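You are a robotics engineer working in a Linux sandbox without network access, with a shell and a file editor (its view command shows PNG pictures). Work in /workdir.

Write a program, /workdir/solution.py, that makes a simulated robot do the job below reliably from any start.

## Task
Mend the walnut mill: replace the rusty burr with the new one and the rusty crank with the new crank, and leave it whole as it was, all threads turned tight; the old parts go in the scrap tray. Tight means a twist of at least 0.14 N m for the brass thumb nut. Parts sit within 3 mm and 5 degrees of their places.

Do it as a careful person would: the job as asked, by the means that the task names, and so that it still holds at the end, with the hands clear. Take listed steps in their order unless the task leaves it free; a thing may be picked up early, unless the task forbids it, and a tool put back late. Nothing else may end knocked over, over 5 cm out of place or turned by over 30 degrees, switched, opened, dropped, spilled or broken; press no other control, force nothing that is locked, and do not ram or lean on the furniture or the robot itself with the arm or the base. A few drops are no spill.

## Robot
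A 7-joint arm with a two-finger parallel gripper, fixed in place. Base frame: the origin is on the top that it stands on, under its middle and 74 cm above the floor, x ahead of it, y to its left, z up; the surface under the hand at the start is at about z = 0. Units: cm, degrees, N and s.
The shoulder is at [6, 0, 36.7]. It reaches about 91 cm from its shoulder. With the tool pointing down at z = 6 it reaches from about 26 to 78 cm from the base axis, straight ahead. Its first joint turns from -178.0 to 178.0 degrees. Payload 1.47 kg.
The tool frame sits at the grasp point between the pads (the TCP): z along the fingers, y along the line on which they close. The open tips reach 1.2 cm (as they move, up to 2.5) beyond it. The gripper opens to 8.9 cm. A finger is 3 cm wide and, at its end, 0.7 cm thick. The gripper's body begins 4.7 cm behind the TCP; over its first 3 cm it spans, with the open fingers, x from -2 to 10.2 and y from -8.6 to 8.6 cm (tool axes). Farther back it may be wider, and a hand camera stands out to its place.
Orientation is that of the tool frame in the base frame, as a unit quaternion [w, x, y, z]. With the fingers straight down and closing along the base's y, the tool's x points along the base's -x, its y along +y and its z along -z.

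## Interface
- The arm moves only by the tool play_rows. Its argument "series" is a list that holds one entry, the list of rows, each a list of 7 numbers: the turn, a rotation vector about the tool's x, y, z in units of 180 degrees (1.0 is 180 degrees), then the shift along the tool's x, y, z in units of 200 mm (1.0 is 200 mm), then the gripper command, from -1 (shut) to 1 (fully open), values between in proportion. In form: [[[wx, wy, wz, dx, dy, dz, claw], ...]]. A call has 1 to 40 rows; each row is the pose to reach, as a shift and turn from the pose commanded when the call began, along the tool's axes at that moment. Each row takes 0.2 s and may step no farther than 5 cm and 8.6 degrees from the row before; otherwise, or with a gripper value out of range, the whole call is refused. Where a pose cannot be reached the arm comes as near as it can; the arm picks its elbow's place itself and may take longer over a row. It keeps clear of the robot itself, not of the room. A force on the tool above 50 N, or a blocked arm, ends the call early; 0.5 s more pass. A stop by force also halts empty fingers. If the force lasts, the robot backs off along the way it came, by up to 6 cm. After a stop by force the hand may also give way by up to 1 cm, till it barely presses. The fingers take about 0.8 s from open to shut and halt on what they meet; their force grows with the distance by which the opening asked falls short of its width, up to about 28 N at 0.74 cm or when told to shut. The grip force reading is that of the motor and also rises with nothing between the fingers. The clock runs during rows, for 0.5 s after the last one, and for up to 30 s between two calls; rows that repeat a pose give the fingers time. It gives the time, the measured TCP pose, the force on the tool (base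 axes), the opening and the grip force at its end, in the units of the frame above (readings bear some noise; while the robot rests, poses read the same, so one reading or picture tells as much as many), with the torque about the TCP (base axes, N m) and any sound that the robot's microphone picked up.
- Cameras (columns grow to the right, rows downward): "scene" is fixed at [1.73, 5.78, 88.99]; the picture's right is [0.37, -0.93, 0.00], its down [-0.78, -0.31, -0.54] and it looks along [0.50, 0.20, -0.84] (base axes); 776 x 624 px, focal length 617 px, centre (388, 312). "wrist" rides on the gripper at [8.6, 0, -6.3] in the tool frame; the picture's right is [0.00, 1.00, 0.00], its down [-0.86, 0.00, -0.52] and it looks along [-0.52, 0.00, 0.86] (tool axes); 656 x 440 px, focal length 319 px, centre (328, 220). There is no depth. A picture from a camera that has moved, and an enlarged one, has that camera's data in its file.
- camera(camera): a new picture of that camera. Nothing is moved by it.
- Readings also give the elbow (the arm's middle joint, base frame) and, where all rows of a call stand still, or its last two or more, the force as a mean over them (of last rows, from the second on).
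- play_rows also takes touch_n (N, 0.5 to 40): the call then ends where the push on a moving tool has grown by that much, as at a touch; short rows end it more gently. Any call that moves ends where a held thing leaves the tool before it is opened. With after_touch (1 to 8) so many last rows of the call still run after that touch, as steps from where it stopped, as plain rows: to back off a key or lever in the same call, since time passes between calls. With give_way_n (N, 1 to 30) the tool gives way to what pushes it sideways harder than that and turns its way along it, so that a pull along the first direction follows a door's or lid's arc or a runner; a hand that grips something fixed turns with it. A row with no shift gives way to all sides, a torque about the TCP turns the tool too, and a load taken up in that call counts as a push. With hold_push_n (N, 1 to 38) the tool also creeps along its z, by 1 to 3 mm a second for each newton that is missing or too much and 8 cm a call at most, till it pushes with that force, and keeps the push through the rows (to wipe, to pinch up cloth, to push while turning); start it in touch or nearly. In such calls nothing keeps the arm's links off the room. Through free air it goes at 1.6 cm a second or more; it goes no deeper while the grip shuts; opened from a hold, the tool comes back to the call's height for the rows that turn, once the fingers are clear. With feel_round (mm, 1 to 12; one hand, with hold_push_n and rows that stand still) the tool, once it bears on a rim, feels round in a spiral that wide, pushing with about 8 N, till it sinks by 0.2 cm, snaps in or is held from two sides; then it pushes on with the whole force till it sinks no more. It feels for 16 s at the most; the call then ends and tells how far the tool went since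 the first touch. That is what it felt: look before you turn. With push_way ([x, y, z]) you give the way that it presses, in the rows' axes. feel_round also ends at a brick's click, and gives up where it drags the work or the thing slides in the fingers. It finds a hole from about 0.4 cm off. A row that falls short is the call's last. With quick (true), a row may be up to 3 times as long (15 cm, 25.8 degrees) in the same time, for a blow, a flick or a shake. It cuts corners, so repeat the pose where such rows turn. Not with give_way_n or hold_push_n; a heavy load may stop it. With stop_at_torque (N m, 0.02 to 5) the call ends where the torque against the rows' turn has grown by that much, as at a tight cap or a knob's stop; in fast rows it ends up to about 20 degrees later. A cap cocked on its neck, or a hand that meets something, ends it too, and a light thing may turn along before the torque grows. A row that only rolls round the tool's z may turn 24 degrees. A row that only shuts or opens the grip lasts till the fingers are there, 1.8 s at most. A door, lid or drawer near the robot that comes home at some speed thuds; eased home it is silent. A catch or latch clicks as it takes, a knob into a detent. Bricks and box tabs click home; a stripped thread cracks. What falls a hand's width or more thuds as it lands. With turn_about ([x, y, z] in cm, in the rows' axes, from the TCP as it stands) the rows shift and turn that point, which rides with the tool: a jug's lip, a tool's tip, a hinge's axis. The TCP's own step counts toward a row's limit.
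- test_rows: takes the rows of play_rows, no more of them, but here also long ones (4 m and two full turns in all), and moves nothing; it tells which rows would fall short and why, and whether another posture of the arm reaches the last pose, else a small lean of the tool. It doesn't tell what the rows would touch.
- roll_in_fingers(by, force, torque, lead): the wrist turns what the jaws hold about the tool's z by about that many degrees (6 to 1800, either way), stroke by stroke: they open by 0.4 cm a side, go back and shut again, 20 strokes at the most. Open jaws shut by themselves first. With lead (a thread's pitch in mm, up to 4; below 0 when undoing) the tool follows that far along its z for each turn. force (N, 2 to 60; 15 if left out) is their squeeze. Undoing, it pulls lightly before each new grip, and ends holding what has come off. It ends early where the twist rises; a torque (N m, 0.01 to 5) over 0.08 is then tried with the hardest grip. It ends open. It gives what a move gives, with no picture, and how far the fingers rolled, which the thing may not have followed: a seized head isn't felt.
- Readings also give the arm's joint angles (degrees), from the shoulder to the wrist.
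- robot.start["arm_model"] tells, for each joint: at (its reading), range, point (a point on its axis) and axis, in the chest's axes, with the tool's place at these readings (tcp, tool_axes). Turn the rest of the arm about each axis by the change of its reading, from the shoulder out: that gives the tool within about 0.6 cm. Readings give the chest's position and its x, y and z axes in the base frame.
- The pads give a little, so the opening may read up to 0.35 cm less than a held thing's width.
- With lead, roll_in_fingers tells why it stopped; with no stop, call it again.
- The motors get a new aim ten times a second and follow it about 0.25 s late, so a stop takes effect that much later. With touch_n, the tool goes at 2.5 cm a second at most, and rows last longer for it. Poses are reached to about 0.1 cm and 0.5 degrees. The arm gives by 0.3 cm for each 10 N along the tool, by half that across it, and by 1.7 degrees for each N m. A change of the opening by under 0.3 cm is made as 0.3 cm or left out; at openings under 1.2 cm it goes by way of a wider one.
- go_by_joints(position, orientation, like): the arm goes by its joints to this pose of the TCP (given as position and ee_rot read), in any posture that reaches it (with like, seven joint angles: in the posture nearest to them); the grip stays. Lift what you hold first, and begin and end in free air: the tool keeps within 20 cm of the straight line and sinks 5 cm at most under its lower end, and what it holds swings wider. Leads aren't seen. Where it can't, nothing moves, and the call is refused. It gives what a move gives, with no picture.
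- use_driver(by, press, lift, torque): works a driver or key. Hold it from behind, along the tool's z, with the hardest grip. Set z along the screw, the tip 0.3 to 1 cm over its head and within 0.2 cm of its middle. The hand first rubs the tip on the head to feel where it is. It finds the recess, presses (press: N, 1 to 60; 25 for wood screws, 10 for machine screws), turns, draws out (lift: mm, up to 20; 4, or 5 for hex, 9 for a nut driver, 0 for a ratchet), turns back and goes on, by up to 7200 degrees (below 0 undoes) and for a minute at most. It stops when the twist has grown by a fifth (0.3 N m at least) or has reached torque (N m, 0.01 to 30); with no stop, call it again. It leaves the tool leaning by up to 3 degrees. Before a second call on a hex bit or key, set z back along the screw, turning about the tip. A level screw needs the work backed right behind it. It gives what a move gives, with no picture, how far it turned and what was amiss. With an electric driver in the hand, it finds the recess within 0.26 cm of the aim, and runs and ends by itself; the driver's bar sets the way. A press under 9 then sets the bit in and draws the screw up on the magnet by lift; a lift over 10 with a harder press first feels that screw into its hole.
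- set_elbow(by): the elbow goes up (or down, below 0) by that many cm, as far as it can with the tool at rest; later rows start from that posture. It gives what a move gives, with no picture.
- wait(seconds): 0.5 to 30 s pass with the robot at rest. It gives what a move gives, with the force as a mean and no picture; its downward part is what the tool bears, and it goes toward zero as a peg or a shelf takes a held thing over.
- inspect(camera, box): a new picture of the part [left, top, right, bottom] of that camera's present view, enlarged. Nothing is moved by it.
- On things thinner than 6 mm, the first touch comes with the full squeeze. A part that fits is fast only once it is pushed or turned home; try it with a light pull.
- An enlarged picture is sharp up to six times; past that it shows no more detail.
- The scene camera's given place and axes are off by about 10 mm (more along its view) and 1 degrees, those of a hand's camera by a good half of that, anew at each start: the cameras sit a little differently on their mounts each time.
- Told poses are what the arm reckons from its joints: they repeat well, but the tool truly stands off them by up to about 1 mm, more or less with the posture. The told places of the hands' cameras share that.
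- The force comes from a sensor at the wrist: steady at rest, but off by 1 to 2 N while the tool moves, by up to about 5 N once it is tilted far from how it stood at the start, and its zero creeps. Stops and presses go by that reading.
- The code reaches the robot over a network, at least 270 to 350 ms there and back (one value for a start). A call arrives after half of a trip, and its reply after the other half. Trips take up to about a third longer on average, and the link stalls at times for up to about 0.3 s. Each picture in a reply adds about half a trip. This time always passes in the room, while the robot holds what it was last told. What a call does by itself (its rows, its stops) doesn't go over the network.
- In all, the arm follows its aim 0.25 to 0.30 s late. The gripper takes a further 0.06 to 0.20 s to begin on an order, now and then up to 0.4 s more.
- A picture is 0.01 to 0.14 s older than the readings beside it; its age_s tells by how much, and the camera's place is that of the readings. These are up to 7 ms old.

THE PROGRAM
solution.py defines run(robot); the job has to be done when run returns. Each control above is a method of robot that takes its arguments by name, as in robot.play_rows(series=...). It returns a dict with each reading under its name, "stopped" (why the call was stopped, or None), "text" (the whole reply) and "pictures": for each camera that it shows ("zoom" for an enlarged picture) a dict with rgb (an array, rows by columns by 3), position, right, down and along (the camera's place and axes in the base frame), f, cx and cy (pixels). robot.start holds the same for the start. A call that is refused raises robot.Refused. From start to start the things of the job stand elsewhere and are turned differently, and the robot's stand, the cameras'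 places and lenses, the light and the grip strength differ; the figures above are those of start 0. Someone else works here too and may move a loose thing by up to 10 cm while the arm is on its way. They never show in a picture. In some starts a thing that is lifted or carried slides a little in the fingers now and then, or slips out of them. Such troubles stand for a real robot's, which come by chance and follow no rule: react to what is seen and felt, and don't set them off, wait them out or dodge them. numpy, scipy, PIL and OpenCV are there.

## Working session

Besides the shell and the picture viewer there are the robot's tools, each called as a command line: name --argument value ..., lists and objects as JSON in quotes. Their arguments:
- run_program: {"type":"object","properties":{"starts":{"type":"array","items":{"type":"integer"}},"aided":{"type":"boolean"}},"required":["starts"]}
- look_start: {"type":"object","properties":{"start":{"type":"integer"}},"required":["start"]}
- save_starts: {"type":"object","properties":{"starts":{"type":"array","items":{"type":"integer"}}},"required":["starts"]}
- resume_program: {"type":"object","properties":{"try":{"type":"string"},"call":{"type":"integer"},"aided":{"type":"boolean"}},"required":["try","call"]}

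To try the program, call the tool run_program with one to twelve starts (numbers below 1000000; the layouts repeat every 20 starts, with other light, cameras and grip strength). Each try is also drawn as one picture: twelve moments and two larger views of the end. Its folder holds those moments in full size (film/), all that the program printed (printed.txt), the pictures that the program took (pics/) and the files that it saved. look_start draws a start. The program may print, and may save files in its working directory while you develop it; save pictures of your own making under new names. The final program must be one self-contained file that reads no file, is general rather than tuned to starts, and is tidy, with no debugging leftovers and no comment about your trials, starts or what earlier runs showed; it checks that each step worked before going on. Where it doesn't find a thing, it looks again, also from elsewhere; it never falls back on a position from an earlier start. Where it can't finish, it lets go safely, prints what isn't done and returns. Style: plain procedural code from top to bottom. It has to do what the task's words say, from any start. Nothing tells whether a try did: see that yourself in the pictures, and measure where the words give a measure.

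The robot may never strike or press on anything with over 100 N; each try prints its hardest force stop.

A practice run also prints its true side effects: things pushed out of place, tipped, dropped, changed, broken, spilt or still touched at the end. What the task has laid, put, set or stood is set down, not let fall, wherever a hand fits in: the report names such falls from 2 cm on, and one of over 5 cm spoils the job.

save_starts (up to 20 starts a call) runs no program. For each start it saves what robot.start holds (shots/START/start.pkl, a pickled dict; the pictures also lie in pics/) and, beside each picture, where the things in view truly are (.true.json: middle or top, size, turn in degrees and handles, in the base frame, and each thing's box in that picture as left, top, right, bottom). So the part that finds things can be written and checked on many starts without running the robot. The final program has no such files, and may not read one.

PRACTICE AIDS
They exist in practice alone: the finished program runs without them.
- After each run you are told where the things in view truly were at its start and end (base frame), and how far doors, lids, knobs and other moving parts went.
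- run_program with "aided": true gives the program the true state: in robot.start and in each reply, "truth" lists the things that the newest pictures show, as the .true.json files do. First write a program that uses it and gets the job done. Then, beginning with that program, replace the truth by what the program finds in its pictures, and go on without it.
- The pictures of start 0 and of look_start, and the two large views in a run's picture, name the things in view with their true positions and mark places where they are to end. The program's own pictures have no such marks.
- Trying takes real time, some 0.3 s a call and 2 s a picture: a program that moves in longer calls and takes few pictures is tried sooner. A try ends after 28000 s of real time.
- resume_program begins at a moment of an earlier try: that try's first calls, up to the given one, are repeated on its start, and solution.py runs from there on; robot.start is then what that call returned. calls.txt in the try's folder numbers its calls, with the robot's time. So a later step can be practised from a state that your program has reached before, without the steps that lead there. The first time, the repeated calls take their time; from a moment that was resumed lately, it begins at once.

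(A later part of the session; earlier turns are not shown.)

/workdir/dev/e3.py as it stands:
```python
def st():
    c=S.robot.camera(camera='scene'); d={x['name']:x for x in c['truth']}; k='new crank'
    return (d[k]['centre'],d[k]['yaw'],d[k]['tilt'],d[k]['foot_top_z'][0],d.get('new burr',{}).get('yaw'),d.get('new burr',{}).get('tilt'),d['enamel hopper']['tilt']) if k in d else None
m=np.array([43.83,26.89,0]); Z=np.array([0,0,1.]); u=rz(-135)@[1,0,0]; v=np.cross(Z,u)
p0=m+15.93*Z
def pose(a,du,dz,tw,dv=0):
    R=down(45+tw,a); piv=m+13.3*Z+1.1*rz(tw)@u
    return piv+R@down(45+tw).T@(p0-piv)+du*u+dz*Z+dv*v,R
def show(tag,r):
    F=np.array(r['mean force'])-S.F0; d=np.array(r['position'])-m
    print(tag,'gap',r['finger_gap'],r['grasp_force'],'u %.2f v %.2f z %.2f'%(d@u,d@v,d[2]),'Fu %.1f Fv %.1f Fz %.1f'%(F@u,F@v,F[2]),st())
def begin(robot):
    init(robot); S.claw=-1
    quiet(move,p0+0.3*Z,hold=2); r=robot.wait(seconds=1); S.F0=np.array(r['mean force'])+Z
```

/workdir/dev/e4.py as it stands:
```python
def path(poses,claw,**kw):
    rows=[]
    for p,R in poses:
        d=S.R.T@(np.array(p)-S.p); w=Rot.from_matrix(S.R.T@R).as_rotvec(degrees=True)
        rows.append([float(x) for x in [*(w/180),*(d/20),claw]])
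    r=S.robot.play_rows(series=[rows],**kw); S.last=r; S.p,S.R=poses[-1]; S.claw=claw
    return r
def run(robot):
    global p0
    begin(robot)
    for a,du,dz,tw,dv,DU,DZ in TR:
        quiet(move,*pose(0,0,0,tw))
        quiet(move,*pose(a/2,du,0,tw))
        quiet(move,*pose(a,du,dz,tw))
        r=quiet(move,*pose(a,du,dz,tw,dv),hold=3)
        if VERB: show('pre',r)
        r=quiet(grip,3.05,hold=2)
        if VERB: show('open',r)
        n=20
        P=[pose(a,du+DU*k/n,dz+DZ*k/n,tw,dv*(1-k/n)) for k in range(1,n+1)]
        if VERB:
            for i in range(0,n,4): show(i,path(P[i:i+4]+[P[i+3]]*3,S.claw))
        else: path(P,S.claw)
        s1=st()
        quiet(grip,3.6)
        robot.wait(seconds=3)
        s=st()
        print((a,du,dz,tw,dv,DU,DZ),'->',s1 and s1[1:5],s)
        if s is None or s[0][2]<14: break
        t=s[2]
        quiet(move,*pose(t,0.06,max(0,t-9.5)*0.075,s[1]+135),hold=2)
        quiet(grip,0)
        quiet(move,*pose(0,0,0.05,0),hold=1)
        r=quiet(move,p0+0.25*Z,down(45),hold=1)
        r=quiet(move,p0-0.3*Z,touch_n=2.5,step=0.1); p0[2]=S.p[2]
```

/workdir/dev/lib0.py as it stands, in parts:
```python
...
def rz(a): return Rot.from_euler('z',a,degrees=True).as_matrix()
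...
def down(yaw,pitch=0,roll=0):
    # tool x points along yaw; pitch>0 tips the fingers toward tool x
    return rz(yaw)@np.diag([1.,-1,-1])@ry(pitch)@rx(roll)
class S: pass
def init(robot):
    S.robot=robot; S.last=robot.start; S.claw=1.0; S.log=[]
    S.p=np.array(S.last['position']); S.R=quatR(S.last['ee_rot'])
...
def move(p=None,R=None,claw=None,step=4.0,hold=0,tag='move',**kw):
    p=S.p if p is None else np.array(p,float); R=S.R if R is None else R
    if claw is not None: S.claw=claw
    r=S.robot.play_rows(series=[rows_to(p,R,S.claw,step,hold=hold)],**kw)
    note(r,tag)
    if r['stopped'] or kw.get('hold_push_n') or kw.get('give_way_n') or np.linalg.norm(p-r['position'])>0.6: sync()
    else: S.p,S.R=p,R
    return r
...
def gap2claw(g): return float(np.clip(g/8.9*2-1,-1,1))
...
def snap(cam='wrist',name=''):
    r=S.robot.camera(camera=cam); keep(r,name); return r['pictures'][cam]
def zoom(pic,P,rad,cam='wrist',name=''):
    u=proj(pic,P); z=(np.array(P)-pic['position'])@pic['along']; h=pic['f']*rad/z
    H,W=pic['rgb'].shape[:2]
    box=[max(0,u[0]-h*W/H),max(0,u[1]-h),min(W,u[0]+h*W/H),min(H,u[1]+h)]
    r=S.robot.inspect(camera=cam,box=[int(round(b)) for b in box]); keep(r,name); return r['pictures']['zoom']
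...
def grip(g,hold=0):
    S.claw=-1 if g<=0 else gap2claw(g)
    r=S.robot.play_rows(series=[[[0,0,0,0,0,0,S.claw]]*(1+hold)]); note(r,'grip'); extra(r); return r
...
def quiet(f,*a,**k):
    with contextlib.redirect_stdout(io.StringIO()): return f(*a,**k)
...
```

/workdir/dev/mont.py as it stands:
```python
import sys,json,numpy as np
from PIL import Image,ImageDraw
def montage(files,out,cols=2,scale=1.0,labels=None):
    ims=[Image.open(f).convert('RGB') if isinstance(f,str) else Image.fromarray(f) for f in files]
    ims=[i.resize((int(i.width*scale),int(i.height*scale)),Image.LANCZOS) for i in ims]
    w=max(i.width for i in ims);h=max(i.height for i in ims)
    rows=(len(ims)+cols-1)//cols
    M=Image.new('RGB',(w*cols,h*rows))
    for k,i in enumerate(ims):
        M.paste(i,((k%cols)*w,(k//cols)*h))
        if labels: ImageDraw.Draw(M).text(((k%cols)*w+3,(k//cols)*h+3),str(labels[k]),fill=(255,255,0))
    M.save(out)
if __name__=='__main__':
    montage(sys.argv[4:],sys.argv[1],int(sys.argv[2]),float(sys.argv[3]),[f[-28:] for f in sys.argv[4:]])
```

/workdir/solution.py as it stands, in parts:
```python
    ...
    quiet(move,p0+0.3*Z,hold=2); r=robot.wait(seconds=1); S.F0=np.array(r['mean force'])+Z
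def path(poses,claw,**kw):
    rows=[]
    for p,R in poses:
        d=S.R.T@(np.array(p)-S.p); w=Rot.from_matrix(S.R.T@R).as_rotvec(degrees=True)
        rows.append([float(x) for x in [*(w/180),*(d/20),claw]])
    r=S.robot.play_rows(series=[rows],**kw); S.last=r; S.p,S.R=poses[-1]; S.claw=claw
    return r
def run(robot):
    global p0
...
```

```bash
cd /workdir; for i in 019 020 021 022; do echo == $i; cat runs/${i}_start15/printed.txt | cut -c1-170 | head -24; done
```

```text
== 019
pose gap 2.81 28.1 u 0.40 v 0.01 z 16.08 Fu -0.1 Fv 0.0 Fz -0.5 ([40.8, 23.8, 15.1], -135.0, 9, 11.9, 135.0, 0, 0)
2.5 gap 2.81 17.2 u 0.44 v -0.04 z 16.08 Fu -0.7 Fv 0.2 Fz -0.2 ([40.7, 23.8, 15.1], -135.0, 9, 11.9, 135.0, 0, 0)
shut gap 2.81 27.8 u 0.44 v -0.04 z 16.08 Fu -0.4 Fv -0.0 Fz 0.2 ([40.7, 23.8, 15.1], -135.0, 9, 11.9, 135.0, 0, 0)
2.6 gap 2.81 16.9 u 0.43 v -0.04 z 16.08 Fu -0.2 Fv 0.0 Fz 0.2 ([40.7, 23.8, 15.1], -135.0, 9, 11.9, 135.0, 0, 0)
shut gap 2.81 27.9 u 0.43 v -0.04 z 16.08 Fu -0.2 Fv -0.0 Fz 0.2 ([40.7, 23.8, 15.1], -135.0, 9, 11.9, 135.0, 0, 0)
2.68 gap 2.81 16.4 u 0.42 v -0.04 z 16.08 Fu -0.2 Fv 0.0 Fz 0.1 ([40.7, 23.8, 15.1], -135.0, 9, 11.9, 135.0, 0, 0)
shut gap 2.81 27.9 u 0.42 v -0.04 z 16.08 Fu -0.2 Fv 0.0 Fz 0.2 ([40.7, 23.8, 15.1], -135.0, 9, 11.9, 135.0, 0, 0)
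2.74 gap 2.81 0.3 u 0.44 v -0.03 z 16.06 Fu -0.1 Fv -0.1 Fz -0.1 ([40.8, 23.8, 15.1], -135.0, 10, 11.9, 135.0, 0, 0)
shut gap 2.81 26.9 u 0.44 v -0.01 z 16.06 Fu -0.0 Fv 0.0 Fz -0.2 ([40.8, 23.8, 15.1], -135.0, 10, 11.9, 135.0, 0, 0)
2.78 gap 2.81 0.7 u 0.44 v -0.03 z 16.06 Fu -0.1 Fv -0.1 Fz -0.2 ([40.7, 23.8, 15.1], -135.0, 10, 11.9, 135.0, 0, 0)
shut gap 2.81 26.8 u 0.45 v -0.02 z 16.06 Fu -0.1 Fv -0.2 Fz -0.1 ([40.7, 23.8, 15.1], -135.0, 10, 11.9, 135.0, 0, 0)
2.82 gap 2.88 0.0 u 0.44 v -0.03 z 16.05 Fu -0.0 Fv -0.1 Fz -0.1 ([40.8, 23.8, 15.1], -135.0, 10, 11.9, 135.0, 0, 0)
shut gap 2.81 27.7 u 0.44 v -0.03 z 16.06 Fu -0.0 Fv -0.1 Fz -0.1 ([40.8, 23.8, 15.1], -135.0, 10, 11.9, 135.0, 0, 0)
2.86 gap 2.88 0.1 u 0.44 v -0.03 z 16.05 Fu -0.0 Fv -0.1 Fz -0.1 ([40.8, 23.8, 15.1], -135.0, 10, 11.9, 135.0, 0, 0)
shut gap 2.81 28.0 u 0.45 v -0.02 z 16.05 Fu 0.0 Fv -0.1 Fz -0.1 ([40.8, 23.8, 15.1], -135.0, 10, 11.9, 135.0, 0, 0)
== 020
pose gap 2.81 28.1 u 0.40 v 0.01 z 16.08 Fu -0.1 Fv 0.0 Fz -0.5 ([40.8, 23.8, 15.1], -135.0, 9, 11.9, 135.0, 0, 0)
0.15 gap 2.81 28.1 u 0.45 v 0.16 z 16.07 Fu -0.6 Fv -0.5 Fz -0.3 ([40.9, 23.7, 15.1], -135.0, 9, 11.9, 135.0, 0, 0)
0.3 gap 2.81 28.1 u 0.43 v 0.21 z 16.07 Fu -0.1 Fv -2.6 Fz 0.5 ([40.9, 23.7, 15.1], -135.0, 9, 11.9, 135.0, 0, 0)
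0.4 gap 2.81 27.6 u 0.43 v 0.21 z 16.07 Fu -1.0 Fv -4.3 Fz 0.3 ([40.9, 23.7, 15.0], -135.0, 9, 11.9, 135.0, 0, 0)
open gap 2.95 0.1 u 0.46 v 0.23 z 16.05 Fu -0.0 Fv -0.4 Fz 0.1 ([40.9, 23.7, 15.1], -135.0, 10, 11.9, 135.0, 0, 0)
0.35 gap 3.0 1.1 u 0.45 v 0.30 z 16.05 Fu 0.1 Fv -2.1 Fz 0.3 ([40.9, 23.7, 15.1], -135.0, 10, 11.9, 135.0, 0, 0)
0.3 gap 3.0 0.3 u 0.45 v 0.28 z 16.05 Fu 0.1 Fv -1.7 Fz 0.2 ([40.9, 23.7, 15.1], -135.0, 10, 11.9, 135.0, 0, 0)
0.25 gap 3.0 0.9 u 0.45 v 0.28 z 16.05 Fu 0.1 Fv -1.2 Fz 0.2 ([40.9, 23.7, 15.1], -135.0, 10, 11.9, 135.0, 0, 0)
0.2 gap 2.95 0.0 u 0.47 v 0.17 z 16.08 Fu -0.1 Fv -0.4 Fz -0.0 ([40.9, 23.7, 15.1], -135.0, 10, 11.9, 135.0, 0, 0)
0.15 gap 2.95 0.0 u 0.47 v 0.18 z 16.08 Fu -0.1 Fv -0.4 Fz -0.0 ([40.9, 23.7, 15.1], -135.0, 10, 11.9, 135.0, 0, 0)
0.1 gap 2.95 0.0 u 0.47 v 0.18 z 16.08 Fu -0.1 Fv -0.4 Fz 0.1 ([40.9, 23.7, 15.1], -135.0, 10, 11.9, 135.0, 0, 0)
0.05 gap 2.95 0.1 u 0.48 v 0.04 z 16.06 Fu -0.1 Fv 0.1 Fz 0.2 ([40.9, 23.7, 15.1], -135.0, 10, 11.9, 135.0, 0, 0)
0 gap 2.95 0.1 u 0.48 v 0.04 z 16.05 Fu -0.0 Fv 0.1 Fz 0.2 ([40.9, 23.7, 15.1], -135.0, 10, 11.9, 135.0, 0, 0)
open gap 3.96 0.1 u 0.48 v 0.04 z 16.05 Fu 0.0 Fv -0.1 Fz 0.3 ([40.9, 23.7, 15.1], -135.0, 11, 11.8, 135.0, 0, 0)
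== 021
(11, 0.03, 0, 0, [3.3]) Fu -0.7 Fz 1.7 (-135.0, 11, 11.8, 135.0) -> (-135.0, 13, 11.6, 135.0)
(10, 0.03, -0.05, 0, [3.3]) Fu -1.3 Fz 0.4 (-135.0, 10, 11.8, 135.0) -> (39.0, 78, -0.7, 135.0)
== 022
(9.5, -0.3, -0.05, 0, [2.78, 3.1, 3.5]) Fu 3.0 Fz 1.7 (-135.0, 9, 12.0, 135.0) -> (48.0, 90, -0.2, 135.0)
```

```bash
cd /workdir; python3 - <<'EOF'
s=open('dev/e4.py').read()
a=s.index("        r=quiet(grip,3.05"); b=s.index("        s1=st()")
s=s[:a]+'''        n=6
        r=path([pose(a,du+0.1*k/n,dz,tw,dv+0.05*k/n) for k in range(1,n+1)],gap2claw(G)) if MOV else quiet(grip,G,hold=2)
        if VERB: show('open',robot.wait(seconds=0.5))
        r=path([pose(a,du+0.1+(DU-0.1)*k/n,dz+DZ*k/n,tw,dv) for k in range(1,n+1)],S.claw)
        if VERB: show('drag',robot.wait(seconds=0.5))
        n=14
        r=path([pose(a,du+DU+0.2*k/n,dz+DZ*(1+k/n),tw,dv*(1-k/n)) for k in range(1,n+1)],S.claw)
        if VERB: show('back',robot.wait(seconds=0.5))
'''+s[b:]
open('dev/e4.py','w').write(s)
EOF
cat > dev/e1.py <<'EOF'
VERB=1; G=2.86; MOV=1
TR=[(9.5,-0.15,0,0,0.5,0.6,-0.1),(8,-0.15,0,0,0.5,0.6,-0.1),(11,0.15,0,0,0.5,0.6,-0.1),(9.5,0.15,0.1,0,0.5,0.6,-0.1)]
EOF
cat dev/lib0.py dev/e3.py dev/e4.py dev/e1.py > solution.py
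```

```text
(no output)
```

resume_program --try "010_start15" --call 151 --aided true

```text
start 15: the program ran to its end; ended at 411 s after 20 calls; force stops 0; side effects: none; picture: runs/027_start15/film.png
truly, at the start (base frame, cm): new burr middle [45.2, 10.0, 4.4], turned 116.0 degrees; enamel hopper middle [43.8, 26.9, 9.8], turned -135.0 degrees; new crank middle [32.6, 18.7, 2.3], turned -41.0 degrees; brass thumb nut middle [43.8, 26.9, 15.3], turned -135.0 degrees; rusty burr middle [43.8, 26.9, 9.9], turned -135.0 degrees; rusty crank middle [40.9, 24.0, 15.5], turned -135.0 degrees; scrap top [61.5, 47.4, 0.4], turned -135.0 degrees
truly, at the end (base frame, cm): new burr middle [43.9, 26.9, 9.9], turned 136.0 degrees; enamel hopper middle [43.8, 26.9, 9.8], turned -135.0 degrees; new crank middle [30.5, 6.0, 1.3], turned 76.0 degrees; brass thumb nut middle [30.0, 38.0, 1.0], turned -60.0 degrees; rusty burr middle [60.2, 45.9, 4.8], turned -135.0 degrees; rusty crank middle [58.5, 42.5, 2.7], turned 135.0 degrees; scrap top [61.5, 47.4, 0.4], turned -135.0 degrees; leaflet middle [71.6, 12.1, 13.3], turned -127.0 degrees; scrap tray middle [61.5, 47.4, 1.4], turned -135.0 degrees
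pre gap 2.81 27.9 u 0.33 v 0.19 z 16.10 Fu 3.9 Fv -5.1 Fz 1.1 ([41.0, 23.7, 15.1], -135.0, 9, 12.0, 135.0, 0, 0)
open gap 2.88 0.1 u 0.43 v 0.54 z 16.11 Fu -0.1 Fv 0.0 Fz -0.1 ([30.5, 6.0, 1.3], 76.0, 90, -0.2, 136.0, 0, 0)
drag gap 2.88 0.0 u 0.93 v 0.54 z 16.01 Fu 0.5 Fv -0.3 Fz -0.1 ([30.5, 6.0, 1.3], 76.0, 90, -0.2, 136.0, 0, 0)
back gap 2.88 0.1 u 1.07 v -0.01 z 15.88 Fu -0.2 Fv -0.1 Fz -0.2 ([30.5, 6.0, 1.3], 76.0, 90, -0.2, 136.0, 0, 0)
(9.5, -0.15, 0, 0, 0.5, 0.6, -0.1) -> (76.0, 90, -0.2, 136.0) ([30.5, 6.0, 1.3], 76.0, 90, -0.2, 136.0, 0, 0)
```

```bash
cd /workdir; cat > dev/e5.py <<'EOF'
def run(robot):
    global p0
    begin(robot)
    for a,du,dz,tw,gs in TR:
        quiet(move,*pose(0,0,0,tw))
        quiet(move,*pose(a/2,du/2,0,tw))
        show('pre %s'%((a,du,dz,tw),),quiet(move,*pose(a,du,dz,tw),hold=3))
        for g in gs:
            if isinstance(g,tuple): r=quiet(move,*pose(a,*g,tw),step=0.05,hold=3)
            else: r=quiet(grip,g,hold=3)
            show('  %s'%(g,),r)
            s=st()
            if s is None or s[0][2]<14: return
        t=s[2]
        quiet(move,*pose(t,0.06,max(0,t-9.5)*0.075,s[1]+135),hold=2)
        quiet(grip,0)
        quiet(move,*pose(0,0,0.05,0),hold=1)
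        r=quiet(move,p0+0.25*Z,down(45),hold=1)
        r=quiet(move,p0-0.3*Z,touch_n=2.5,step=0.1); p0[2]=S.p[2]
EOF
cat > dev/e1.py <<'EOF'
TR=[(9.5,0.25,0,0,[2.74,3.2]),(9.5,0.4,0,0,[2.74,3.2]),(7,0.25,0,0,[2.74,3.2]),(9.5,0.25,0,0,[2.74,(0.8,0),3.2]),(4,0.25,0,0,[2.74,3.2])]
EOF
cat dev/lib0.py dev/e3.py dev/e5.py dev/e1.py > solution.py
```

```text
(no output)
```

resume_program --try "010_start15" --call 151 --aided true

```text
start 15: the program ran to its end; ended at 392 s after 9 calls; force stops 0; side effects: none; picture: runs/028_start15/film.png
truly, at the start (base frame, cm): new burr middle [45.2, 10.0, 4.4], turned 116.0 degrees; enamel hopper middle [43.8, 26.9, 9.8], turned -135.0 degrees; new crank middle [32.6, 18.7, 2.3], turned -41.0 degrees; brass thumb nut middle [43.8, 26.9, 15.3], turned -135.0 degrees; rusty burr middle [43.8, 26.9, 9.9], turned -135.0 degrees; rusty crank middle [40.9, 24.0, 15.5], turned -135.0 degrees; scrap top [61.5, 47.4, 0.4], turned -135.0 degrees
truly, at the end (base frame, cm): new burr middle [43.8, 26.9, 9.9], turned 135.0 degrees; enamel hopper middle [43.8, 26.9, 9.8], turned -135.0 degrees; new crank middle [28.6, 7.4, 1.3], turned 43.0 degrees; brass thumb nut middle [30.0, 38.0, 1.0], turned -60.0 degrees; rusty burr middle [60.2, 45.9, 4.8], turned -135.0 degrees; rusty crank middle [58.5, 42.5, 2.7], turned 135.0 degrees; scrap top [61.5, 47.4, 0.4], turned -135.0 degrees; scrap tray middle [61.5, 47.4, 1.4], turned -135.0 degrees; leaflet middle [71.6, 12.1, 13.3], turned -127.0 degrees
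pre (9.5, 0.25, 0, 0) gap 2.81 28.1 u 0.56 v 0.06 z 16.17 Fu -3.3 Fv -0.3 Fz -0.8 ([40.7, 23.7, 15.1], -135.0, 10, 12.0, 135.0, 0, 0)
  2.74 gap 2.76 0.1 u 0.65 v 0.03 z 16.05 Fu -0.8 Fv -0.4 Fz -0.3 ([28.6, 7.4, 1.3], 43.0, 90, -0.2, 135.0, 0, 0)
```

```bash
cd /workdir; cat > dev/e1.py <<'EOF'
def run(robot):
    r=robot.wait(seconds=0.5); robot.start=r
    init(robot); S.claw=gap2claw(4.2)
    q=lambda *a,**k: quiet(move,*a,**k)
    q(m+24*Z)
    h=np.array([29.54,21.36,0]); k=h+8.4*rz(-41)@[1,0,0]
    q(k+24*Z,down(-45))
    q(k+24*Z,down(-131))
    q(k+9*Z)
    for z in (3.9,3.3,4.6):
        q(k+z*Z,touch_n=4)
        grip(0); print(st())
        q(k+6*Z); print(S.last['finger_gap'],st())
        q(k+22*Z); print(S.last['finger_gap'],st())
        q(k+22*Z,down(0)); print(S.last['finger_gap'],st())
        q(k+22*Z,down(-131)); print(S.last['finger_gap'],st())
        q(k+6*Z); 
        q(k+(z-0.3)*Z,touch_n=2); print(S.last['finger_gap'],st())
        quiet(grip,4.2); print(st())
EOF
cat dev/lib0.py dev/e3.py dev/e1.py > solution.py
```

```text
(no output)
```

resume_program --try "010_start15" --call 133 --aided true

```text
start 15: the program ran to its end; ended at 439 s after 53 calls; force stops 0; side effects: none; picture: runs/029_start15/film.png
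truly, at the start (base frame, cm): new burr middle [45.2, 10.0, 4.4], turned 116.0 degrees; enamel hopper middle [43.8, 26.9, 9.8], turned -135.0 degrees; new crank middle [32.6, 18.7, 2.3], turned -41.0 degrees; brass thumb nut middle [43.8, 26.9, 15.3], turned -135.0 degrees; rusty burr middle [43.8, 26.9, 9.9], turned -135.0 degrees; rusty crank middle [40.9, 24.0, 15.5], turned -135.0 degrees; scrap top [61.5, 47.4, 0.4], turned -135.0 degrees
truly, at the end (base frame, cm): new burr middle [43.8, 26.9, 9.9], turned 136.0 degrees; enamel hopper middle [43.8, 26.9, 9.8], turned -135.0 degrees; new crank middle [32.8, 18.8, 2.3], turned -41.0 degrees; brass thumb nut middle [30.0, 38.0, 1.0], turned -60.0 degrees; rusty burr middle [60.2, 45.9, 4.8], turned -135.0 degrees; rusty crank middle [58.5, 42.5, 2.7], turned 135.0 degrees; scrap top [61.5, 47.4, 0.4], turned -135.0 degrees; leaflet middle [71.6, 12.1, 13.3], turned -127.0 degrees; scrap tray middle [61.5, 47.4, 1.4], turned -135.0 degrees
grip t 370.1 p [35.87, 15.82, 3.92] yaw -130.9 F [0.3, 0.6, -0.2] M [-0.07, 0.02, 0.03] gap 2.35 28.0 q [24, 22, 2, 154, -11, 5, 168] 
   >> mean force: [0.28, 0.19, 0.06]
([32.7, 18.6, 2.3], -41.0, 0, 0.0, 136.0, 0, 0)
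2.35 ([32.7, 18.7, 4.4], -41.0, 0, 2.2, 136.0, 0, 0)
2.35 ([32.7, 18.7, 20.4], -41.0, 0, 18.2, 136.0, 0, 0)
2.35 ([35.8, 11.6, 20.5], 89.0, 0, 18.2, 136.0, 0, 0)
2.35 ([32.7, 18.7, 20.4], -41.0, 0, 18.1, 136.0, 0, 0)
2.35 ([32.8, 18.7, 2.3], -41.0, 0, 0.0, 136.0, 0, 0)
([32.8, 18.7, 2.3], -41.0, 0, 0.0, 136.0, 0, 0)
grip t 393.9 p [35.84, 15.77, 3.34] yaw -131.0 F [0.6, 0.5, -0.1] M [-0.11, 0.07, 0.02] gap 2.35 27.8 q [28, 23, 0, 153, -3, 4, 161] 
   >> mean force: [0.39, 0.33, -0.09]
([32.8, 18.7, 2.3], -41.0, 0, 0.0, 136.0, 0, 0)
2.35 ([32.8, 18.7, 4.9], -41.0, 0, 2.7, 136.0, 0, 0)
2.35 ([32.7, 18.6, 20.9], -41.0, 0, 18.7, 136.0, 0, 0)
2.35 None
2.35 ([32.7, 18.7, 20.9], -42.0, 0, 18.6, 136.0, 0, 0)
2.35 ([32.8, 18.7, 2.3], -41.0, 0, 0.0, 136.0, 0, 0)
([32.8, 18.7, 2.3], -41.0, 0, 0.0, 136.0, 0, 0)
grip t 418.3 p [35.77, 15.83, 4.57] yaw -131.1 F [0.2, 0.2, 0.2] M [-0.05, 0.01, 0.03] gap 2.4 27.9 q [31, 20, -2, 154, 6, 6, 154] 
   >> mean force: [0.45, 0.34, 0.24]
([32.7, 18.8, 2.3], -41.0, 0, 0.0, 136.0, 0, 0)
2.4 ([32.8, 18.8, 3.7], -41.0, 0, 1.4, 136.0, 0, 0)
2.4 ([32.7, 18.8, 19.7], -41.0, 0, 17.4, 136.0, 0, 0)
2.4 ([35.5, 11.5, 19.7], 89.0, 0, 17.4, 136.0, 0, 0)
2.4 ([32.7, 18.7, 19.7], -41.0, 0, 17.4, 136.0, 0, 0)
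2.4 ([32.8, 18.8, 2.3], -41.0, 0, 0.0, 136.0, 0, 0)
([32.8, 18.8, 2.3], -41.0, 0, 0.0, 136.0, 0, 0)
```

```bash
cd /workdir; cat > dev/e1.py <<'EOF'
def run(robot):
    r=robot.wait(seconds=0.5); robot.start=r
    init(robot); S.claw=gap2claw(4.2)
    q=lambda *a,**k: quiet(move,*a,**k)
    q(m+24*Z)
    h=np.array([29.54,21.36,0]); k=h+8.4*rz(-41)@[1,0,0]
    q(k+24*Z,down(-45))
    q(k+24*Z,down(-131))
    q(k+9*Z)
    q(k+3.9*Z,touch_n=4)
    grip(0); print(st())
    q(k+22*Z); q(k+22*Z,down(0))
    q(m+8.4*u+22*Z,down(135))
    move(m+8.4*u+19.5*Z,hold=2); print(st())
    pic=snap(name='over'); zoom(pic,m+16.7*Z,2.5,name='overz')
    move(m+8.4*u+16.5*Z,touch_n=2,step=0.3); print(st())
    pic=snap(name='on'); zoom(pic,m+14.4*Z,2.5,name='onz')
    robot.wait(seconds=0.5)
EOF
cat dev/lib0.py dev/e3.py dev/e1.py > solution.py
```

```text
(no output)
```

resume_program --try "010_start15" --call 133 --aided true

```text
start 15: the program ran to its end; ended at 391 s after 20 calls; force stops 0; side effects: wm crank is still touched; picture: runs/030_start15/film.png
truly, at the start (base frame, cm): new burr middle [45.2, 10.0, 4.4], turned 116.0 degrees; enamel hopper middle [43.8, 26.9, 9.8], turned -135.0 degrees; new crank middle [32.6, 18.7, 2.3], turned -41.0 degrees; brass thumb nut middle [43.8, 26.9, 15.3], turned -135.0 degrees; rusty burr middle [43.8, 26.9, 9.9], turned -135.0 degrees; rusty crank middle [40.9, 24.0, 15.5], turned -135.0 degrees; scrap top [61.5, 47.4, 0.4], turned -135.0 degrees
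truly, at the end (base frame, cm): new burr middle [43.8, 26.9, 9.9], turned 135.0 degrees; enamel hopper middle [43.8, 26.9, 9.8], turned -135.0 degrees; new crank middle [41.1, 23.8, 16.5], turned -139.0 degrees; brass thumb nut middle [30.0, 38.0, 1.0], turned -60.0 degrees; rusty burr middle [60.2, 45.9, 4.8], turned -135.0 degrees; rusty crank middle [58.5, 42.5, 2.7], turned 135.0 degrees; scrap top [61.5, 47.4, 0.4], turned -135.0 degrees; leaflet middle [71.6, 12.1, 13.3], turned -127.0 degrees; scrap tray middle [61.5, 47.4, 1.4], turned -135.0 degrees
grip t 370.6 p [35.86, 15.84, 3.98] yaw -131.1 F [0.1, 0.1, 0.2] M [-0.02, -0.02, 0.03] gap 2.35 27.8 q [22, 21, 3, 154, -14, 5, 170] 
   >> mean force: [0.16, -0.05, 0.33]
([32.7, 18.6, 2.3], -41.0, 0, 0.0, 136.0, 0, 0)
move t 383.5 p [37.95, 20.97, 19.56] yaw 135.0 F [0.5, 0.1, -0.8] M [-0.05, 0.08, 0.03] gap 2.35 28.2 q [52, -4, -19, 146, -3, 38, -100] 
([41.1, 23.8, 17.7], -139.0, 3, 15.3, 136.0, 0, 0)
move t 387.4 p [37.92, 21.0, 18.33] yaw 135.0 F [0.8, 0.5, -0.9] M [-0.04, 0.05, 0.02] gap 2.35 28.0 q [52, -2, -19, 146, -2, 36, -100] stopped in row 6: the force on the tool changed by as much as was asked; the commanded pose now lies on the row's line, as far along as the tool got
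([41.1, 23.8, 16.5], -139.0, 3, 14.1, 135.0, 0, 0)
```

```bash
cd /workdir; tail -3 runs/030_start15/calls.txt
```

```text
151 388.4 s camera
152 389.0 s inspect
153 390.5 s wait
```

```bash
cd /workdir; cat > dev/e1.py <<'EOF'
def run(robot):
    r=robot.wait(seconds=0.5); robot.start=r
    init(robot); S.claw=-1
    q=lambda *a,**k: quiet(move,*a,**k)
    q(S.p+4*Z)
    k=np.array([30,8,0.])
    q(k+22*Z,down(135)); print(st())
    q(k+6*Z); q(k+3.5*Z,touch_n=2); quiet(grip,4.2); s=st(); print(s)
    k=np.array([*s[0][:2],0])+4.35*rz(s[1])@[1,0,0]
    q(k+3.9*Z,down(s[1]-90)); grip(0); print(st())
    q(k+22*Z); print(st())
    q(m+8.4*u+22*Z,down(135)); print(st())
    move(m+8.4*u+19.5*Z,hold=2); s=st(); print(s)
    d=m+4.05*u-[*s[0][:2],0]; print(d)
    pic=snap(name='over'); zoom(pic,m+16.7*Z,2.5,name='overz')
    move(m+8.4*u+d+16.5*Z,touch_n=2,step=0.3); print(st())
    pic=snap(name='on'); zoom(pic,m+14.4*Z,2.5,name='onz')
    robot.wait(seconds=0.5)
EOF
cat dev/lib0.py dev/e3.py dev/e1.py > solution.py
```

```text
(no output)
```

resume_program --try "030_start15" --call 153 --aided true

```text
start 15: the program ran to its end; ended at 422 s after 24 calls; force stops 0; side effects: wm crank is still touched; picture: runs/031_start15/film.png
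truly, at the start (base frame, cm): new burr middle [45.2, 10.0, 4.4], turned 116.0 degrees; enamel hopper middle [43.8, 26.9, 9.8], turned -135.0 degrees; new crank middle [32.6, 18.7, 2.3], turned -41.0 degrees; brass thumb nut middle [43.8, 26.9, 15.3], turned -135.0 degrees; rusty burr middle [43.8, 26.9, 9.9], turned -135.0 degrees; rusty crank middle [40.9, 24.0, 15.5], turned -135.0 degrees; scrap top [61.5, 47.4, 0.4], turned -135.0 degrees
truly, at the end (base frame, cm): new burr middle [43.8, 26.9, 9.9], turned 135.0 degrees; enamel hopper middle [43.8, 26.9, 9.8], turned -135.0 degrees; new crank middle [41.0, 24.0, 15.6], turned -135.0 degrees; brass thumb nut middle [30.0, 38.0, 1.0], turned -60.0 degrees; rusty burr middle [60.2, 45.9, 4.8], turned -135.0 degrees; rusty crank middle [58.5, 42.5, 2.7], turned 135.0 degrees; scrap top [61.5, 47.4, 0.4], turned -135.0 degrees; leaflet middle [71.6, 12.1, 13.3], turned -127.0 degrees; scrap tray middle [61.5, 47.4, 1.4], turned -135.0 degrees
([33.0, 11.0, 20.3], -135.0, 1, 18.0, 135.0, 0, 0)
([33.2, 10.8, 2.3], -139.0, 0, 0.0, 135.0, 0, 0)
grip t 404.5 p [29.88, 7.86, 3.94] yaw 130.8 F [0.9, 0.2, -0.3] M [-0.04, 0.12, 0.03] gap 2.35 27.8 q [21, 18, 11, 165, 54, -4, -153] 
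   >> mean force: [0.65, 0.34, 0.01]
([33.1, 10.7, 2.3], -139.0, 0, 0.0, 135.0, 0, 0)
([33.2, 10.8, 20.3], -139.0, 0, 18.1, 135.0, 0, 0)
([40.9, 23.8, 20.4], -135.0, 0, 18.1, 135.0, 0, 0)
move t 414.1 p [37.98, 20.89, 19.5] yaw 134.8 F [0.1, 0.1, -0.6] M [-0.06, 0.03, 0.04] gap 2.35 28.0 q [61, -4, -28, 146, -3, 38, -99] 
([40.9, 23.9, 17.8], -135.0, 0, 15.6, 135.0, 0, 0)
[0.066 0.126 0.   ]
move t 418.7 p [38.0, 20.98, 17.19] yaw 134.8 F [0.3, 0.6, -1.0] M [-0.12, 0.06, 0.03] gap 2.35 27.8 q [61, 0, -28, 146, 0, 34, -101] stopped in row 10: the force on the tool changed by as much as was asked; the commanded pose now lies on the row's line, as far along as the tool got
([41.0, 24.0, 15.6], -135.0, 0, 13.3, 135.0, 0, 0)
```

```bash
cd /workdir; tail -3 runs/031_start15/calls.txt
```

```text
175 419.7 s camera
176 420.2 s inspect
177 421.8 s wait
```

```bash
cd /workdir; cat > dev/e6.py <<'EOF'
def pose(a,du,dz,dv=0):
    Q=Rot.from_rotvec(v*np.radians(a)).as_matrix(); piv=m+13.3*Z+1.1*u
    return piv+Q@(p0-piv)+du*u+dz*Z+dv*v,Q@down(135)
def run(robot):
    global p0
    robot.start=robot.wait(seconds=0.5)
    init(robot); S.claw=-1; p0=S.p.copy()
    quiet(move,p0+0.3*Z,down(135),hold=2); r=robot.wait(seconds=1); S.F0=np.array(r['mean force'])+Z
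    for a,du,dz,gs in TR:
        quiet(move,*pose(0,0,0))
        quiet(move,*pose(a/2,du/2,0))
        show('pre %s'%((a,du,dz),),quiet(move,*pose(a,du,dz),hold=3))
        for g in gs:
            if isinstance(g,tuple): r=quiet(move,*pose(a,*g),step=0.05,hold=3)
            else: r=quiet(grip,g,hold=3)
            s=st(); print('   ',g,r['finger_gap'],s and s[1:4])
            if s is None or s[0][2]<14: return
        t=s[2]
        quiet(move,*pose(t,0.06,max(0,t-9.5)*0.075),hold=2)
        quiet(grip,0)
        quiet(move,*pose(0,0,0.05),hold=1)
        r=quiet(move,p0+0.25*Z,down(135),hold=1)
        r=quiet(move,p0-0.3*Z,touch_n=2.5,step=0.1); p0[2]=S.p[2]
EOF
cat > dev/e1.py <<'EOF'
G=[2.45,2.76,3.07,3.8]
TR=[(9.5,0,0,G),(9.5,0.15,0,G),(9.5,0.3,0,G),(9.5,-0.15,0,G),(8,0.15,0,G)]
EOF
cat dev/lib0.py dev/e3.py dev/e6.py dev/e1.py > solution.py
```

```text
(no output)
```

resume_program --try "031_start15" --call 177 --aided true

```text
start 15: the program ran to its end; ended at 430 s after 9 calls; force stops 0; side effects: none; picture: runs/032_start15/film.png
truly, at the start (base frame, cm): new burr middle [45.2, 10.0, 4.4], turned 116.0 degrees; enamel hopper middle [43.8, 26.9, 9.8], turned -135.0 degrees; new crank middle [32.6, 18.7, 2.3], turned -41.0 degrees; brass thumb nut middle [43.8, 26.9, 15.3], turned -135.0 degrees; rusty burr middle [43.8, 26.9, 9.9], turned -135.0 degrees; rusty crank middle [40.9, 24.0, 15.5], turned -135.0 degrees; scrap top [61.5, 47.4, 0.4], turned -135.0 degrees
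truly, at the end (base frame, cm): new burr middle [43.8, 26.9, 9.9], turned 135.0 degrees; enamel hopper middle [43.9, 26.8, 9.8], turned -135.0 degrees; new crank middle [43.4, 17.0, 2.3], turned 168.0 degrees; brass thumb nut middle [30.0, 38.0, 1.0], turned -60.0 degrees; rusty burr middle [60.2, 45.9, 4.8], turned -135.0 degrees; rusty crank middle [58.5, 42.5, 2.7], turned 135.0 degrees; scrap top [61.5, 47.4, 0.4], turned -135.0 degrees; leaflet middle [71.6, 12.1, 13.3], turned -127.0 degrees; scrap tray middle [61.5, 47.4, 1.4], turned -135.0 degrees
pre (9.5, 0, 0) gap 2.35 28.1 u 9.26 v 0.09 z 17.51 Fu -0.3 Fv -0.4 Fz -0.7 ([40.2, 23.6, 16.9], -131.0, 9, 13.8, 135.0, 0, 0)
    2.45 2.44 (168.0, 0, 0.0)
```

resume_program --try "030_start15" --call 153 --aided true

```text
start 15: the program ran to its end; ended at 427 s after 26 calls; force stops 0; side effects: none; picture: runs/033_start15/film.png
truly, at the start (base frame, cm): new burr middle [45.2, 10.0, 4.4], turned 116.0 degrees; enamel hopper middle [43.8, 26.9, 9.8], turned -135.0 degrees; new crank middle [32.6, 18.7, 2.3], turned -41.0 degrees; brass thumb nut middle [43.8, 26.9, 15.3], turned -135.0 degrees; rusty burr middle [43.8, 26.9, 9.9], turned -135.0 degrees; rusty crank middle [40.9, 24.0, 15.5], turned -135.0 degrees; scrap top [61.5, 47.4, 0.4], turned -135.0 degrees
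truly, at the end (base frame, cm): new burr middle [43.8, 26.9, 9.9], turned 136.0 degrees; enamel hopper middle [43.9, 27.0, 9.8], turned -135.0 degrees; new crank middle [38.4, 10.2, 1.6], turned 109.0 degrees; brass thumb nut middle [30.0, 38.0, 1.0], turned -60.0 degrees; rusty burr middle [60.2, 45.9, 4.8], turned -135.0 degrees; rusty crank middle [58.5, 42.5, 2.7], turned 135.0 degrees; scrap top [61.5, 47.4, 0.4], turned -135.0 degrees; leaflet middle [71.6, 12.1, 13.3], turned -127.0 degrees; scrap tray middle [61.5, 47.4, 1.4], turned -135.0 degrees
pre (9.5, 0, 0) gap 2.35 28.1 u 9.04 v -0.06 z 16.85 Fu -0.4 Fv -0.2 Fz -0.6 ([40.6, 23.7, 15.9], -135.0, 10, 12.7, 135.0, 0, 0)
    2.45 2.48 (-133.0, 19, 11.3)
    2.76 2.81 (-132.0, 20, 11.2)
    3.07 3.08 (-132.0, 23, 11.0)
    3.8 3.79 (-131.0, 26, 10.7)
pre (9.5, 0.15, 0) gap 0.0 22.3 u 9.19 v -0.04 z 16.58 Fu -0.1 Fv 0.1 Fz 0.4 ([38.4, 10.2, 1.6], 109.0, 78, -0.7, 136.0, 0, 0)
    2.45 2.4 (109.0, 78, -0.7)
```

```bash
cd /workdir; python3 - <<'EOF'
s=open('dev/e6.py').read()
s=s.replace("""    quiet(move,p0+0.3*Z,down(135),hold=2); r=robot.wait(seconds=1); S.F0=np.array(r['mean force'])+Z
""","""    quiet(move,p0+0.5*Z,down(135),hold=2); r=robot.wait(seconds=1); S.F0=np.array(r['mean force'])+Z
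    s=st(); print(s); d=m+4.05*u-[*s[0][:2],0]
    r=quiet(move,S.p+d,hold=1); r=quiet(move,S.p-2.5*Z,touch_n=2.5,step=0.3); p0=S.p.copy(); print(p0,st())
""")
open('dev/e6.py','w').write(s)
EOF
cat dev/lib0.py dev/e3.py dev/e6.py dev/e1.py > solution.py
```

```text
(no output)
```

resume_program --try "030_start15" --call 153 --aided true

```text
start 15: the program ran to its end; ended at 431 s after 30 calls; force stops 0; side effects: none; picture: runs/034_start15/film.png
truly, at the start (base frame, cm): new burr middle [45.2, 10.0, 4.4], turned 116.0 degrees; enamel hopper middle [43.8, 26.9, 9.8], turned -135.0 degrees; new crank middle [32.6, 18.7, 2.3], turned -41.0 degrees; brass thumb nut middle [43.8, 26.9, 15.3], turned -135.0 degrees; rusty burr middle [43.8, 26.9, 9.9], turned -135.0 degrees; rusty crank middle [40.9, 24.0, 15.5], turned -135.0 degrees; scrap top [61.5, 47.4, 0.4], turned -135.0 degrees
truly, at the end (base frame, cm): new burr middle [43.8, 26.9, 9.9], turned 136.0 degrees; enamel hopper middle [43.9, 27.0, 9.8], turned -134.0 degrees; new crank middle [39.4, 11.2, 2.3], turned 151.0 degrees; brass thumb nut middle [30.0, 38.0, 1.0], turned -60.0 degrees; rusty burr middle [60.2, 45.9, 4.8], turned -135.0 degrees; rusty crank middle [58.5, 42.5, 2.7], turned 135.0 degrees; scrap top [61.5, 47.4, 0.4], turned -135.0 degrees; leaflet middle [71.6, 12.1, 13.3], turned -127.0 degrees; scrap tray middle [61.5, 47.4, 1.4], turned -135.0 degrees
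([40.9, 24.0, 16.9], -135.0, 0, 14.6, 135.0, 0, 0)
[38.01 20.98 18.11] ([41.0, 24.0, 16.4], -135.0, 0, 14.1, 135.0, 0, 0)
pre (9.5, 0, 0) gap 2.35 27.3 u 9.00 v 0.08 z 16.86 Fu -0.4 Fv 0.1 Fz -0.8 ([40.7, 23.7, 16.0], -135.0, 10, 12.8, 135.0, 0, 0)
    2.45 2.48 (-135.0, 16, 11.5)
    2.76 2.81 (-135.0, 17, 11.4)
    3.07 3.08 (-136.0, 19, 11.2)
    3.8 3.79 (-137.0, 25, 10.9)
pre (9.5, 0.15, 0) gap 2.33 27.6 u 8.97 v 0.11 z 17.24 Fu 3.8 Fv -0.6 Fz 11.4 ([42.5, 21.8, 15.0], -162.0, 17, 11.3, 136.0, 0, 0)
    2.45 2.44 (151.0, 0, 0.0)
```

```bash
cd /workdir; python3 - <<'EOF'
s=open('dev/e6.py').read()
s=s.replace("""p0=S.p.copy(); print(p0,st())
""","""p0=S.p.copy(); print(p0,st())
    pic=snap(); zoom(pic,m+14.6*Z,2.0)
    if p0[2]>17.6:
        P=[(p0+0.25*min(1,k/24)*np.array([np.cos(k*np.pi/6),np.sin(k*np.pi/6),0])-0.2*Z*min(1,k/4),down(135)) for k in range(1,37)]
        r=path(P+[(p0-0.2*Z,down(135))]*3,-1); print(r['position'],r['mean force'],r['stopped'],st())
        r=quiet(move,S.p-1.5*Z,touch_n=2.5,step=0.3); p0=S.p.copy(); print(p0,st())
        if p0[2]>17.6: return
""")
s='''def path(poses,claw,**kw):
    rows=[]
    for p,R in poses:
        d=S.R.T@(np.array(p)-S.p); w=Rot.from_matrix(S.R.T@R).as_rotvec(degrees=True)
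        rows.append([float(x) for x in [*(w/180),*(d/20),claw]])
    r=S.robot.play_rows(series=[rows],**kw); S.last=r; S.p,S.R=poses[-1]; S.claw=claw
    return r
'''+s
open('dev/e6.py','w').write(s)
EOF
cat dev/lib0.py dev/e3.py dev/e6.py dev/e1.py > solution.py
```

```text
(no output)
```

resume_program --try "030_start15" --call 153 --aided true

```text
start 15: the program ran to its end; ended at 444 s after 36 calls; force stops 0; side effects: none; picture: runs/035_start15/film.png
truly, at the start (base frame, cm): new burr middle [45.2, 10.0, 4.4], turned 116.0 degrees; enamel hopper middle [43.8, 26.9, 9.8], turned -135.0 degrees; new crank middle [32.6, 18.7, 2.3], turned -41.0 degrees; brass thumb nut middle [43.8, 26.9, 15.3], turned -135.0 degrees; rusty burr middle [43.8, 26.9, 9.9], turned -135.0 degrees; rusty crank middle [40.9, 24.0, 15.5], turned -135.0 degrees; scrap top [61.5, 47.4, 0.4], turned -135.0 degrees
truly, at the end (base frame, cm): new burr middle [43.9, 26.9, 9.9], turned 136.0 degrees; enamel hopper middle [43.9, 27.0, 9.8], turned -135.0 degrees; new crank middle [32.2, 9.1, 1.3], turned 74.0 degrees; brass thumb nut middle [30.0, 38.0, 1.0], turned -60.0 degrees; rusty burr middle [60.2, 45.9, 4.8], turned -135.0 degrees; rusty crank middle [58.5, 42.5, 2.7], turned 135.0 degrees; scrap top [61.5, 47.4, 0.4], turned -135.0 degrees; leaflet middle [71.6, 12.1, 13.3], turned -127.0 degrees; scrap tray middle [61.5, 47.4, 1.4], turned -135.0 degrees
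([40.9, 24.0, 16.9], -135.0, 0, 14.6, 135.0, 0, 0)
[37.97 21.02 18.08] ([41.0, 24.0, 16.5], -135.0, 1, 14.1, 135.0, 0, 0)
[37.96, 21.0, 17.88] [0.21, 0.19, -1.47] None ([41.0, 24.0, 16.3], -135.0, 1, 13.9, 135.0, 0, 0)
[37.96 20.98 17.06] ([41.0, 24.0, 15.5], -135.0, 1, 13.1, 135.0, 0, 0)
pre (9.5, 0, 0) gap 2.35 28.2 u 8.83 v -0.02 z 15.93 Fu -0.3 Fv 0.5 Fz 1.6 ([40.7, 23.8, 15.1], -135.0, 11, 11.8, 135.0, 0, 0)
    2.45 2.56 (-132.0, 19, 11.3)
    2.76 2.68 (-132.0, 23, 11.1)
    3.07 3.12 (-132.0, 25, 10.9)
    3.8 3.79 (-132.0, 28, 10.6)
pre (9.5, 0.15, 0) gap 0.0 21.2 u 8.92 v 0.03 z 15.53 Fu -0.2 Fv -0.2 Fz 0.5 ([32.2, 9.1, 1.3], 74.0, 90, -0.2, 136.0, 0, 0)
    2.45 2.4 (74.0, 90, -0.2)
```

```bash
cd /workdir; cat > dev/e7.py <<'EOF'
def path(poses,claw,**kw):
    rows=[]
    for p,R in poses:
        d=S.R.T@(np.array(p)-S.p); w=Rot.from_matrix(S.R.T@R).as_rotvec(degrees=True)
        rows.append([float(x) for x in [*(w/180),*(d/20),claw]])
    r=S.robot.play_rows(series=[rows],**kw); S.last=r; S.p,S.R=poses[-1]; S.claw=claw
    return r
q=lambda *a,**k: quiet(move,*a,**k)
def pose(a,du,dz,dv=0):
    Q=Rot.from_rotvec(v*np.radians(a)).as_matrix(); piv=m+13.3*Z+1.1*u
    return piv+Q@(p0-piv)+du*u+dz*Z+dv*v,Q@down(135)
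EOF
cat > dev/e1.py <<'EOF'
def run(robot):
    r=robot.wait(seconds=0.5); robot.start=r
    init(robot); S.claw=gap2claw(3.6)
    q(m+24*Z)
    h=np.array([29.54,21.36,0])
    q(h+24*Z,down(-45))
    q(h+24*Z,down(-125))
    q(h+24*Z,down(-131))
    q(h+4*Z)
    move(h+2.5*Z,touch_n=2,step=0.3)
    move(S.p+0.08*Z,hold=1)
    grip(0); print(st())
    pic=snap(name='b0'); zoom(pic,h+1*Z,2.5,name='b0z')
    q(h+6*Z); print(st())
    q(h+22*Z); print(st()); q(h+22*Z,down(0)); print(st())
    q(m+22*Z,down(135)); print(st())
    move(m+19*Z,hold=2); print(st())
    pic=snap(name='over'); zoom(pic,m+16.7*Z,2.5,name='overz')
    move(m+16*Z,touch_n=2,step=0.3); print(st())
    pic=snap(name='on'); zoom(pic,m+14.4*Z,2.5,name='onz')
    robot.wait(seconds=0.5)
EOF
cat dev/lib0.py dev/e3.py dev/e7.py dev/e1.py > solution.py
```

```text
(no output)
```

resume_program --try "010_start15" --call 133 --aided true

```text
start 15: the program ran to its end; ended at 397 s after 29 calls; force stops 0; side effects: wm crank is still touched; picture: runs/036_start15/film.png
truly, at the start (base frame, cm): new burr middle [45.2, 10.0, 4.4], turned 116.0 degrees; enamel hopper middle [43.8, 26.9, 9.8], turned -135.0 degrees; new crank middle [32.6, 18.7, 2.3], turned -41.0 degrees; brass thumb nut middle [43.8, 26.9, 15.3], turned -135.0 degrees; rusty burr middle [43.8, 26.9, 9.9], turned -135.0 degrees; rusty crank middle [40.9, 24.0, 15.5], turned -135.0 degrees; scrap top [61.5, 47.4, 0.4], turned -135.0 degrees
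truly, at the end (base frame, cm): new burr middle [43.8, 26.9, 9.9], turned 136.0 degrees; enamel hopper middle [43.8, 26.9, 9.8], turned -135.0 degrees; new crank middle [41.0, 24.0, 15.5], turned -135.0 degrees; brass thumb nut middle [30.0, 38.0, 1.0], turned -60.0 degrees; rusty burr middle [60.2, 45.9, 4.8], turned -135.0 degrees; rusty crank middle [58.5, 42.5, 2.7], turned 135.0 degrees; scrap top [61.5, 47.4, 0.4], turned -135.0 degrees; scrap tray middle [61.5, 47.4, 1.4], turned -135.0 degrees; leaflet middle [71.6, 12.1, 13.3], turned -127.0 degrees
move t 368.9 p [29.58, 21.3, 3.05] yaw -131.0 F [0.5, -0.4, 0.5] M [0.03, 0.08, 0.03] gap 3.55 0.0 q [46, 22, -1, 157, 14, 1, 163] stopped in row 5: the force on the tool changed by as much as was asked; the commanded pose now lies on the row's line, as far along as the tool got
move t 370.4 p [29.6, 21.31, 3.13] yaw -131.0 F [0.3, 0.0, -0.1] M [-0.01, 0.03, 0.03] gap 3.55 0.0 q [46, 22, -1, 157, 14, 1, 163] 
grip t 371.9 p [29.6, 21.31, 3.13] yaw -131.0 F [0.4, -0.3, 0.9] M [-0.03, 0.0, 0.01] gap 2.81 27.6 q [46, 22, -1, 157, 14, 1, 163] 
   >> mean force: [0.35, 0.04, 0.22]
([32.7, 18.7, 2.3], -41.0, 0, 0.0, 136.0, 0, 0)
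([32.6, 18.8, 5.1], -41.0, 0, 2.9, 136.0, 0, 0)
([32.6, 18.8, 21.1], -41.0, 0, 18.9, 136.0, 0, 0)
([29.5, 25.5, 21.1], 90.0, 0, 18.8, 136.0, 0, 0)
([41.0, 24.1, 21.1], -135.0, 0, 18.8, 136.0, 0, 0)
move t 389.1 p [43.82, 26.86, 18.96] yaw 134.6 F [0.3, -0.1, -0.8] M [0.03, 0.0, 0.04] gap 2.81 27.9 q [76, 14, -41, 128, 14, 42, -110] 
([41.0, 24.0, 18.1], -135.0, 0, 15.8, 136.0, 0, 0)
move t 393.7 p [43.85, 26.89, 16.42] yaw 134.6 F [0.6, 0.1, 0.1] M [-0.02, 0.04, 0.03] gap 2.81 27.6 q [74, 18, -39, 129, 18, 38, -112] stopped in row 10: the force on the tool changed by as much as was asked; the commanded pose now lies on the row's line, as far along as the tool got
([41.0, 24.0, 15.5], -135.0, 0, 13.3, 136.0, 0, 0)
```

```bash
cd /workdir; tail -2 runs/036_start15/calls.txt; python3 dev/mont.py dev/m1.png 3 0.8 $(ls runs/036_start15/pics/*zoom.png) runs/035_start15/pics/*zoom.png
```

```text
161 395.4 s inspect
162 397.0 s wait
```

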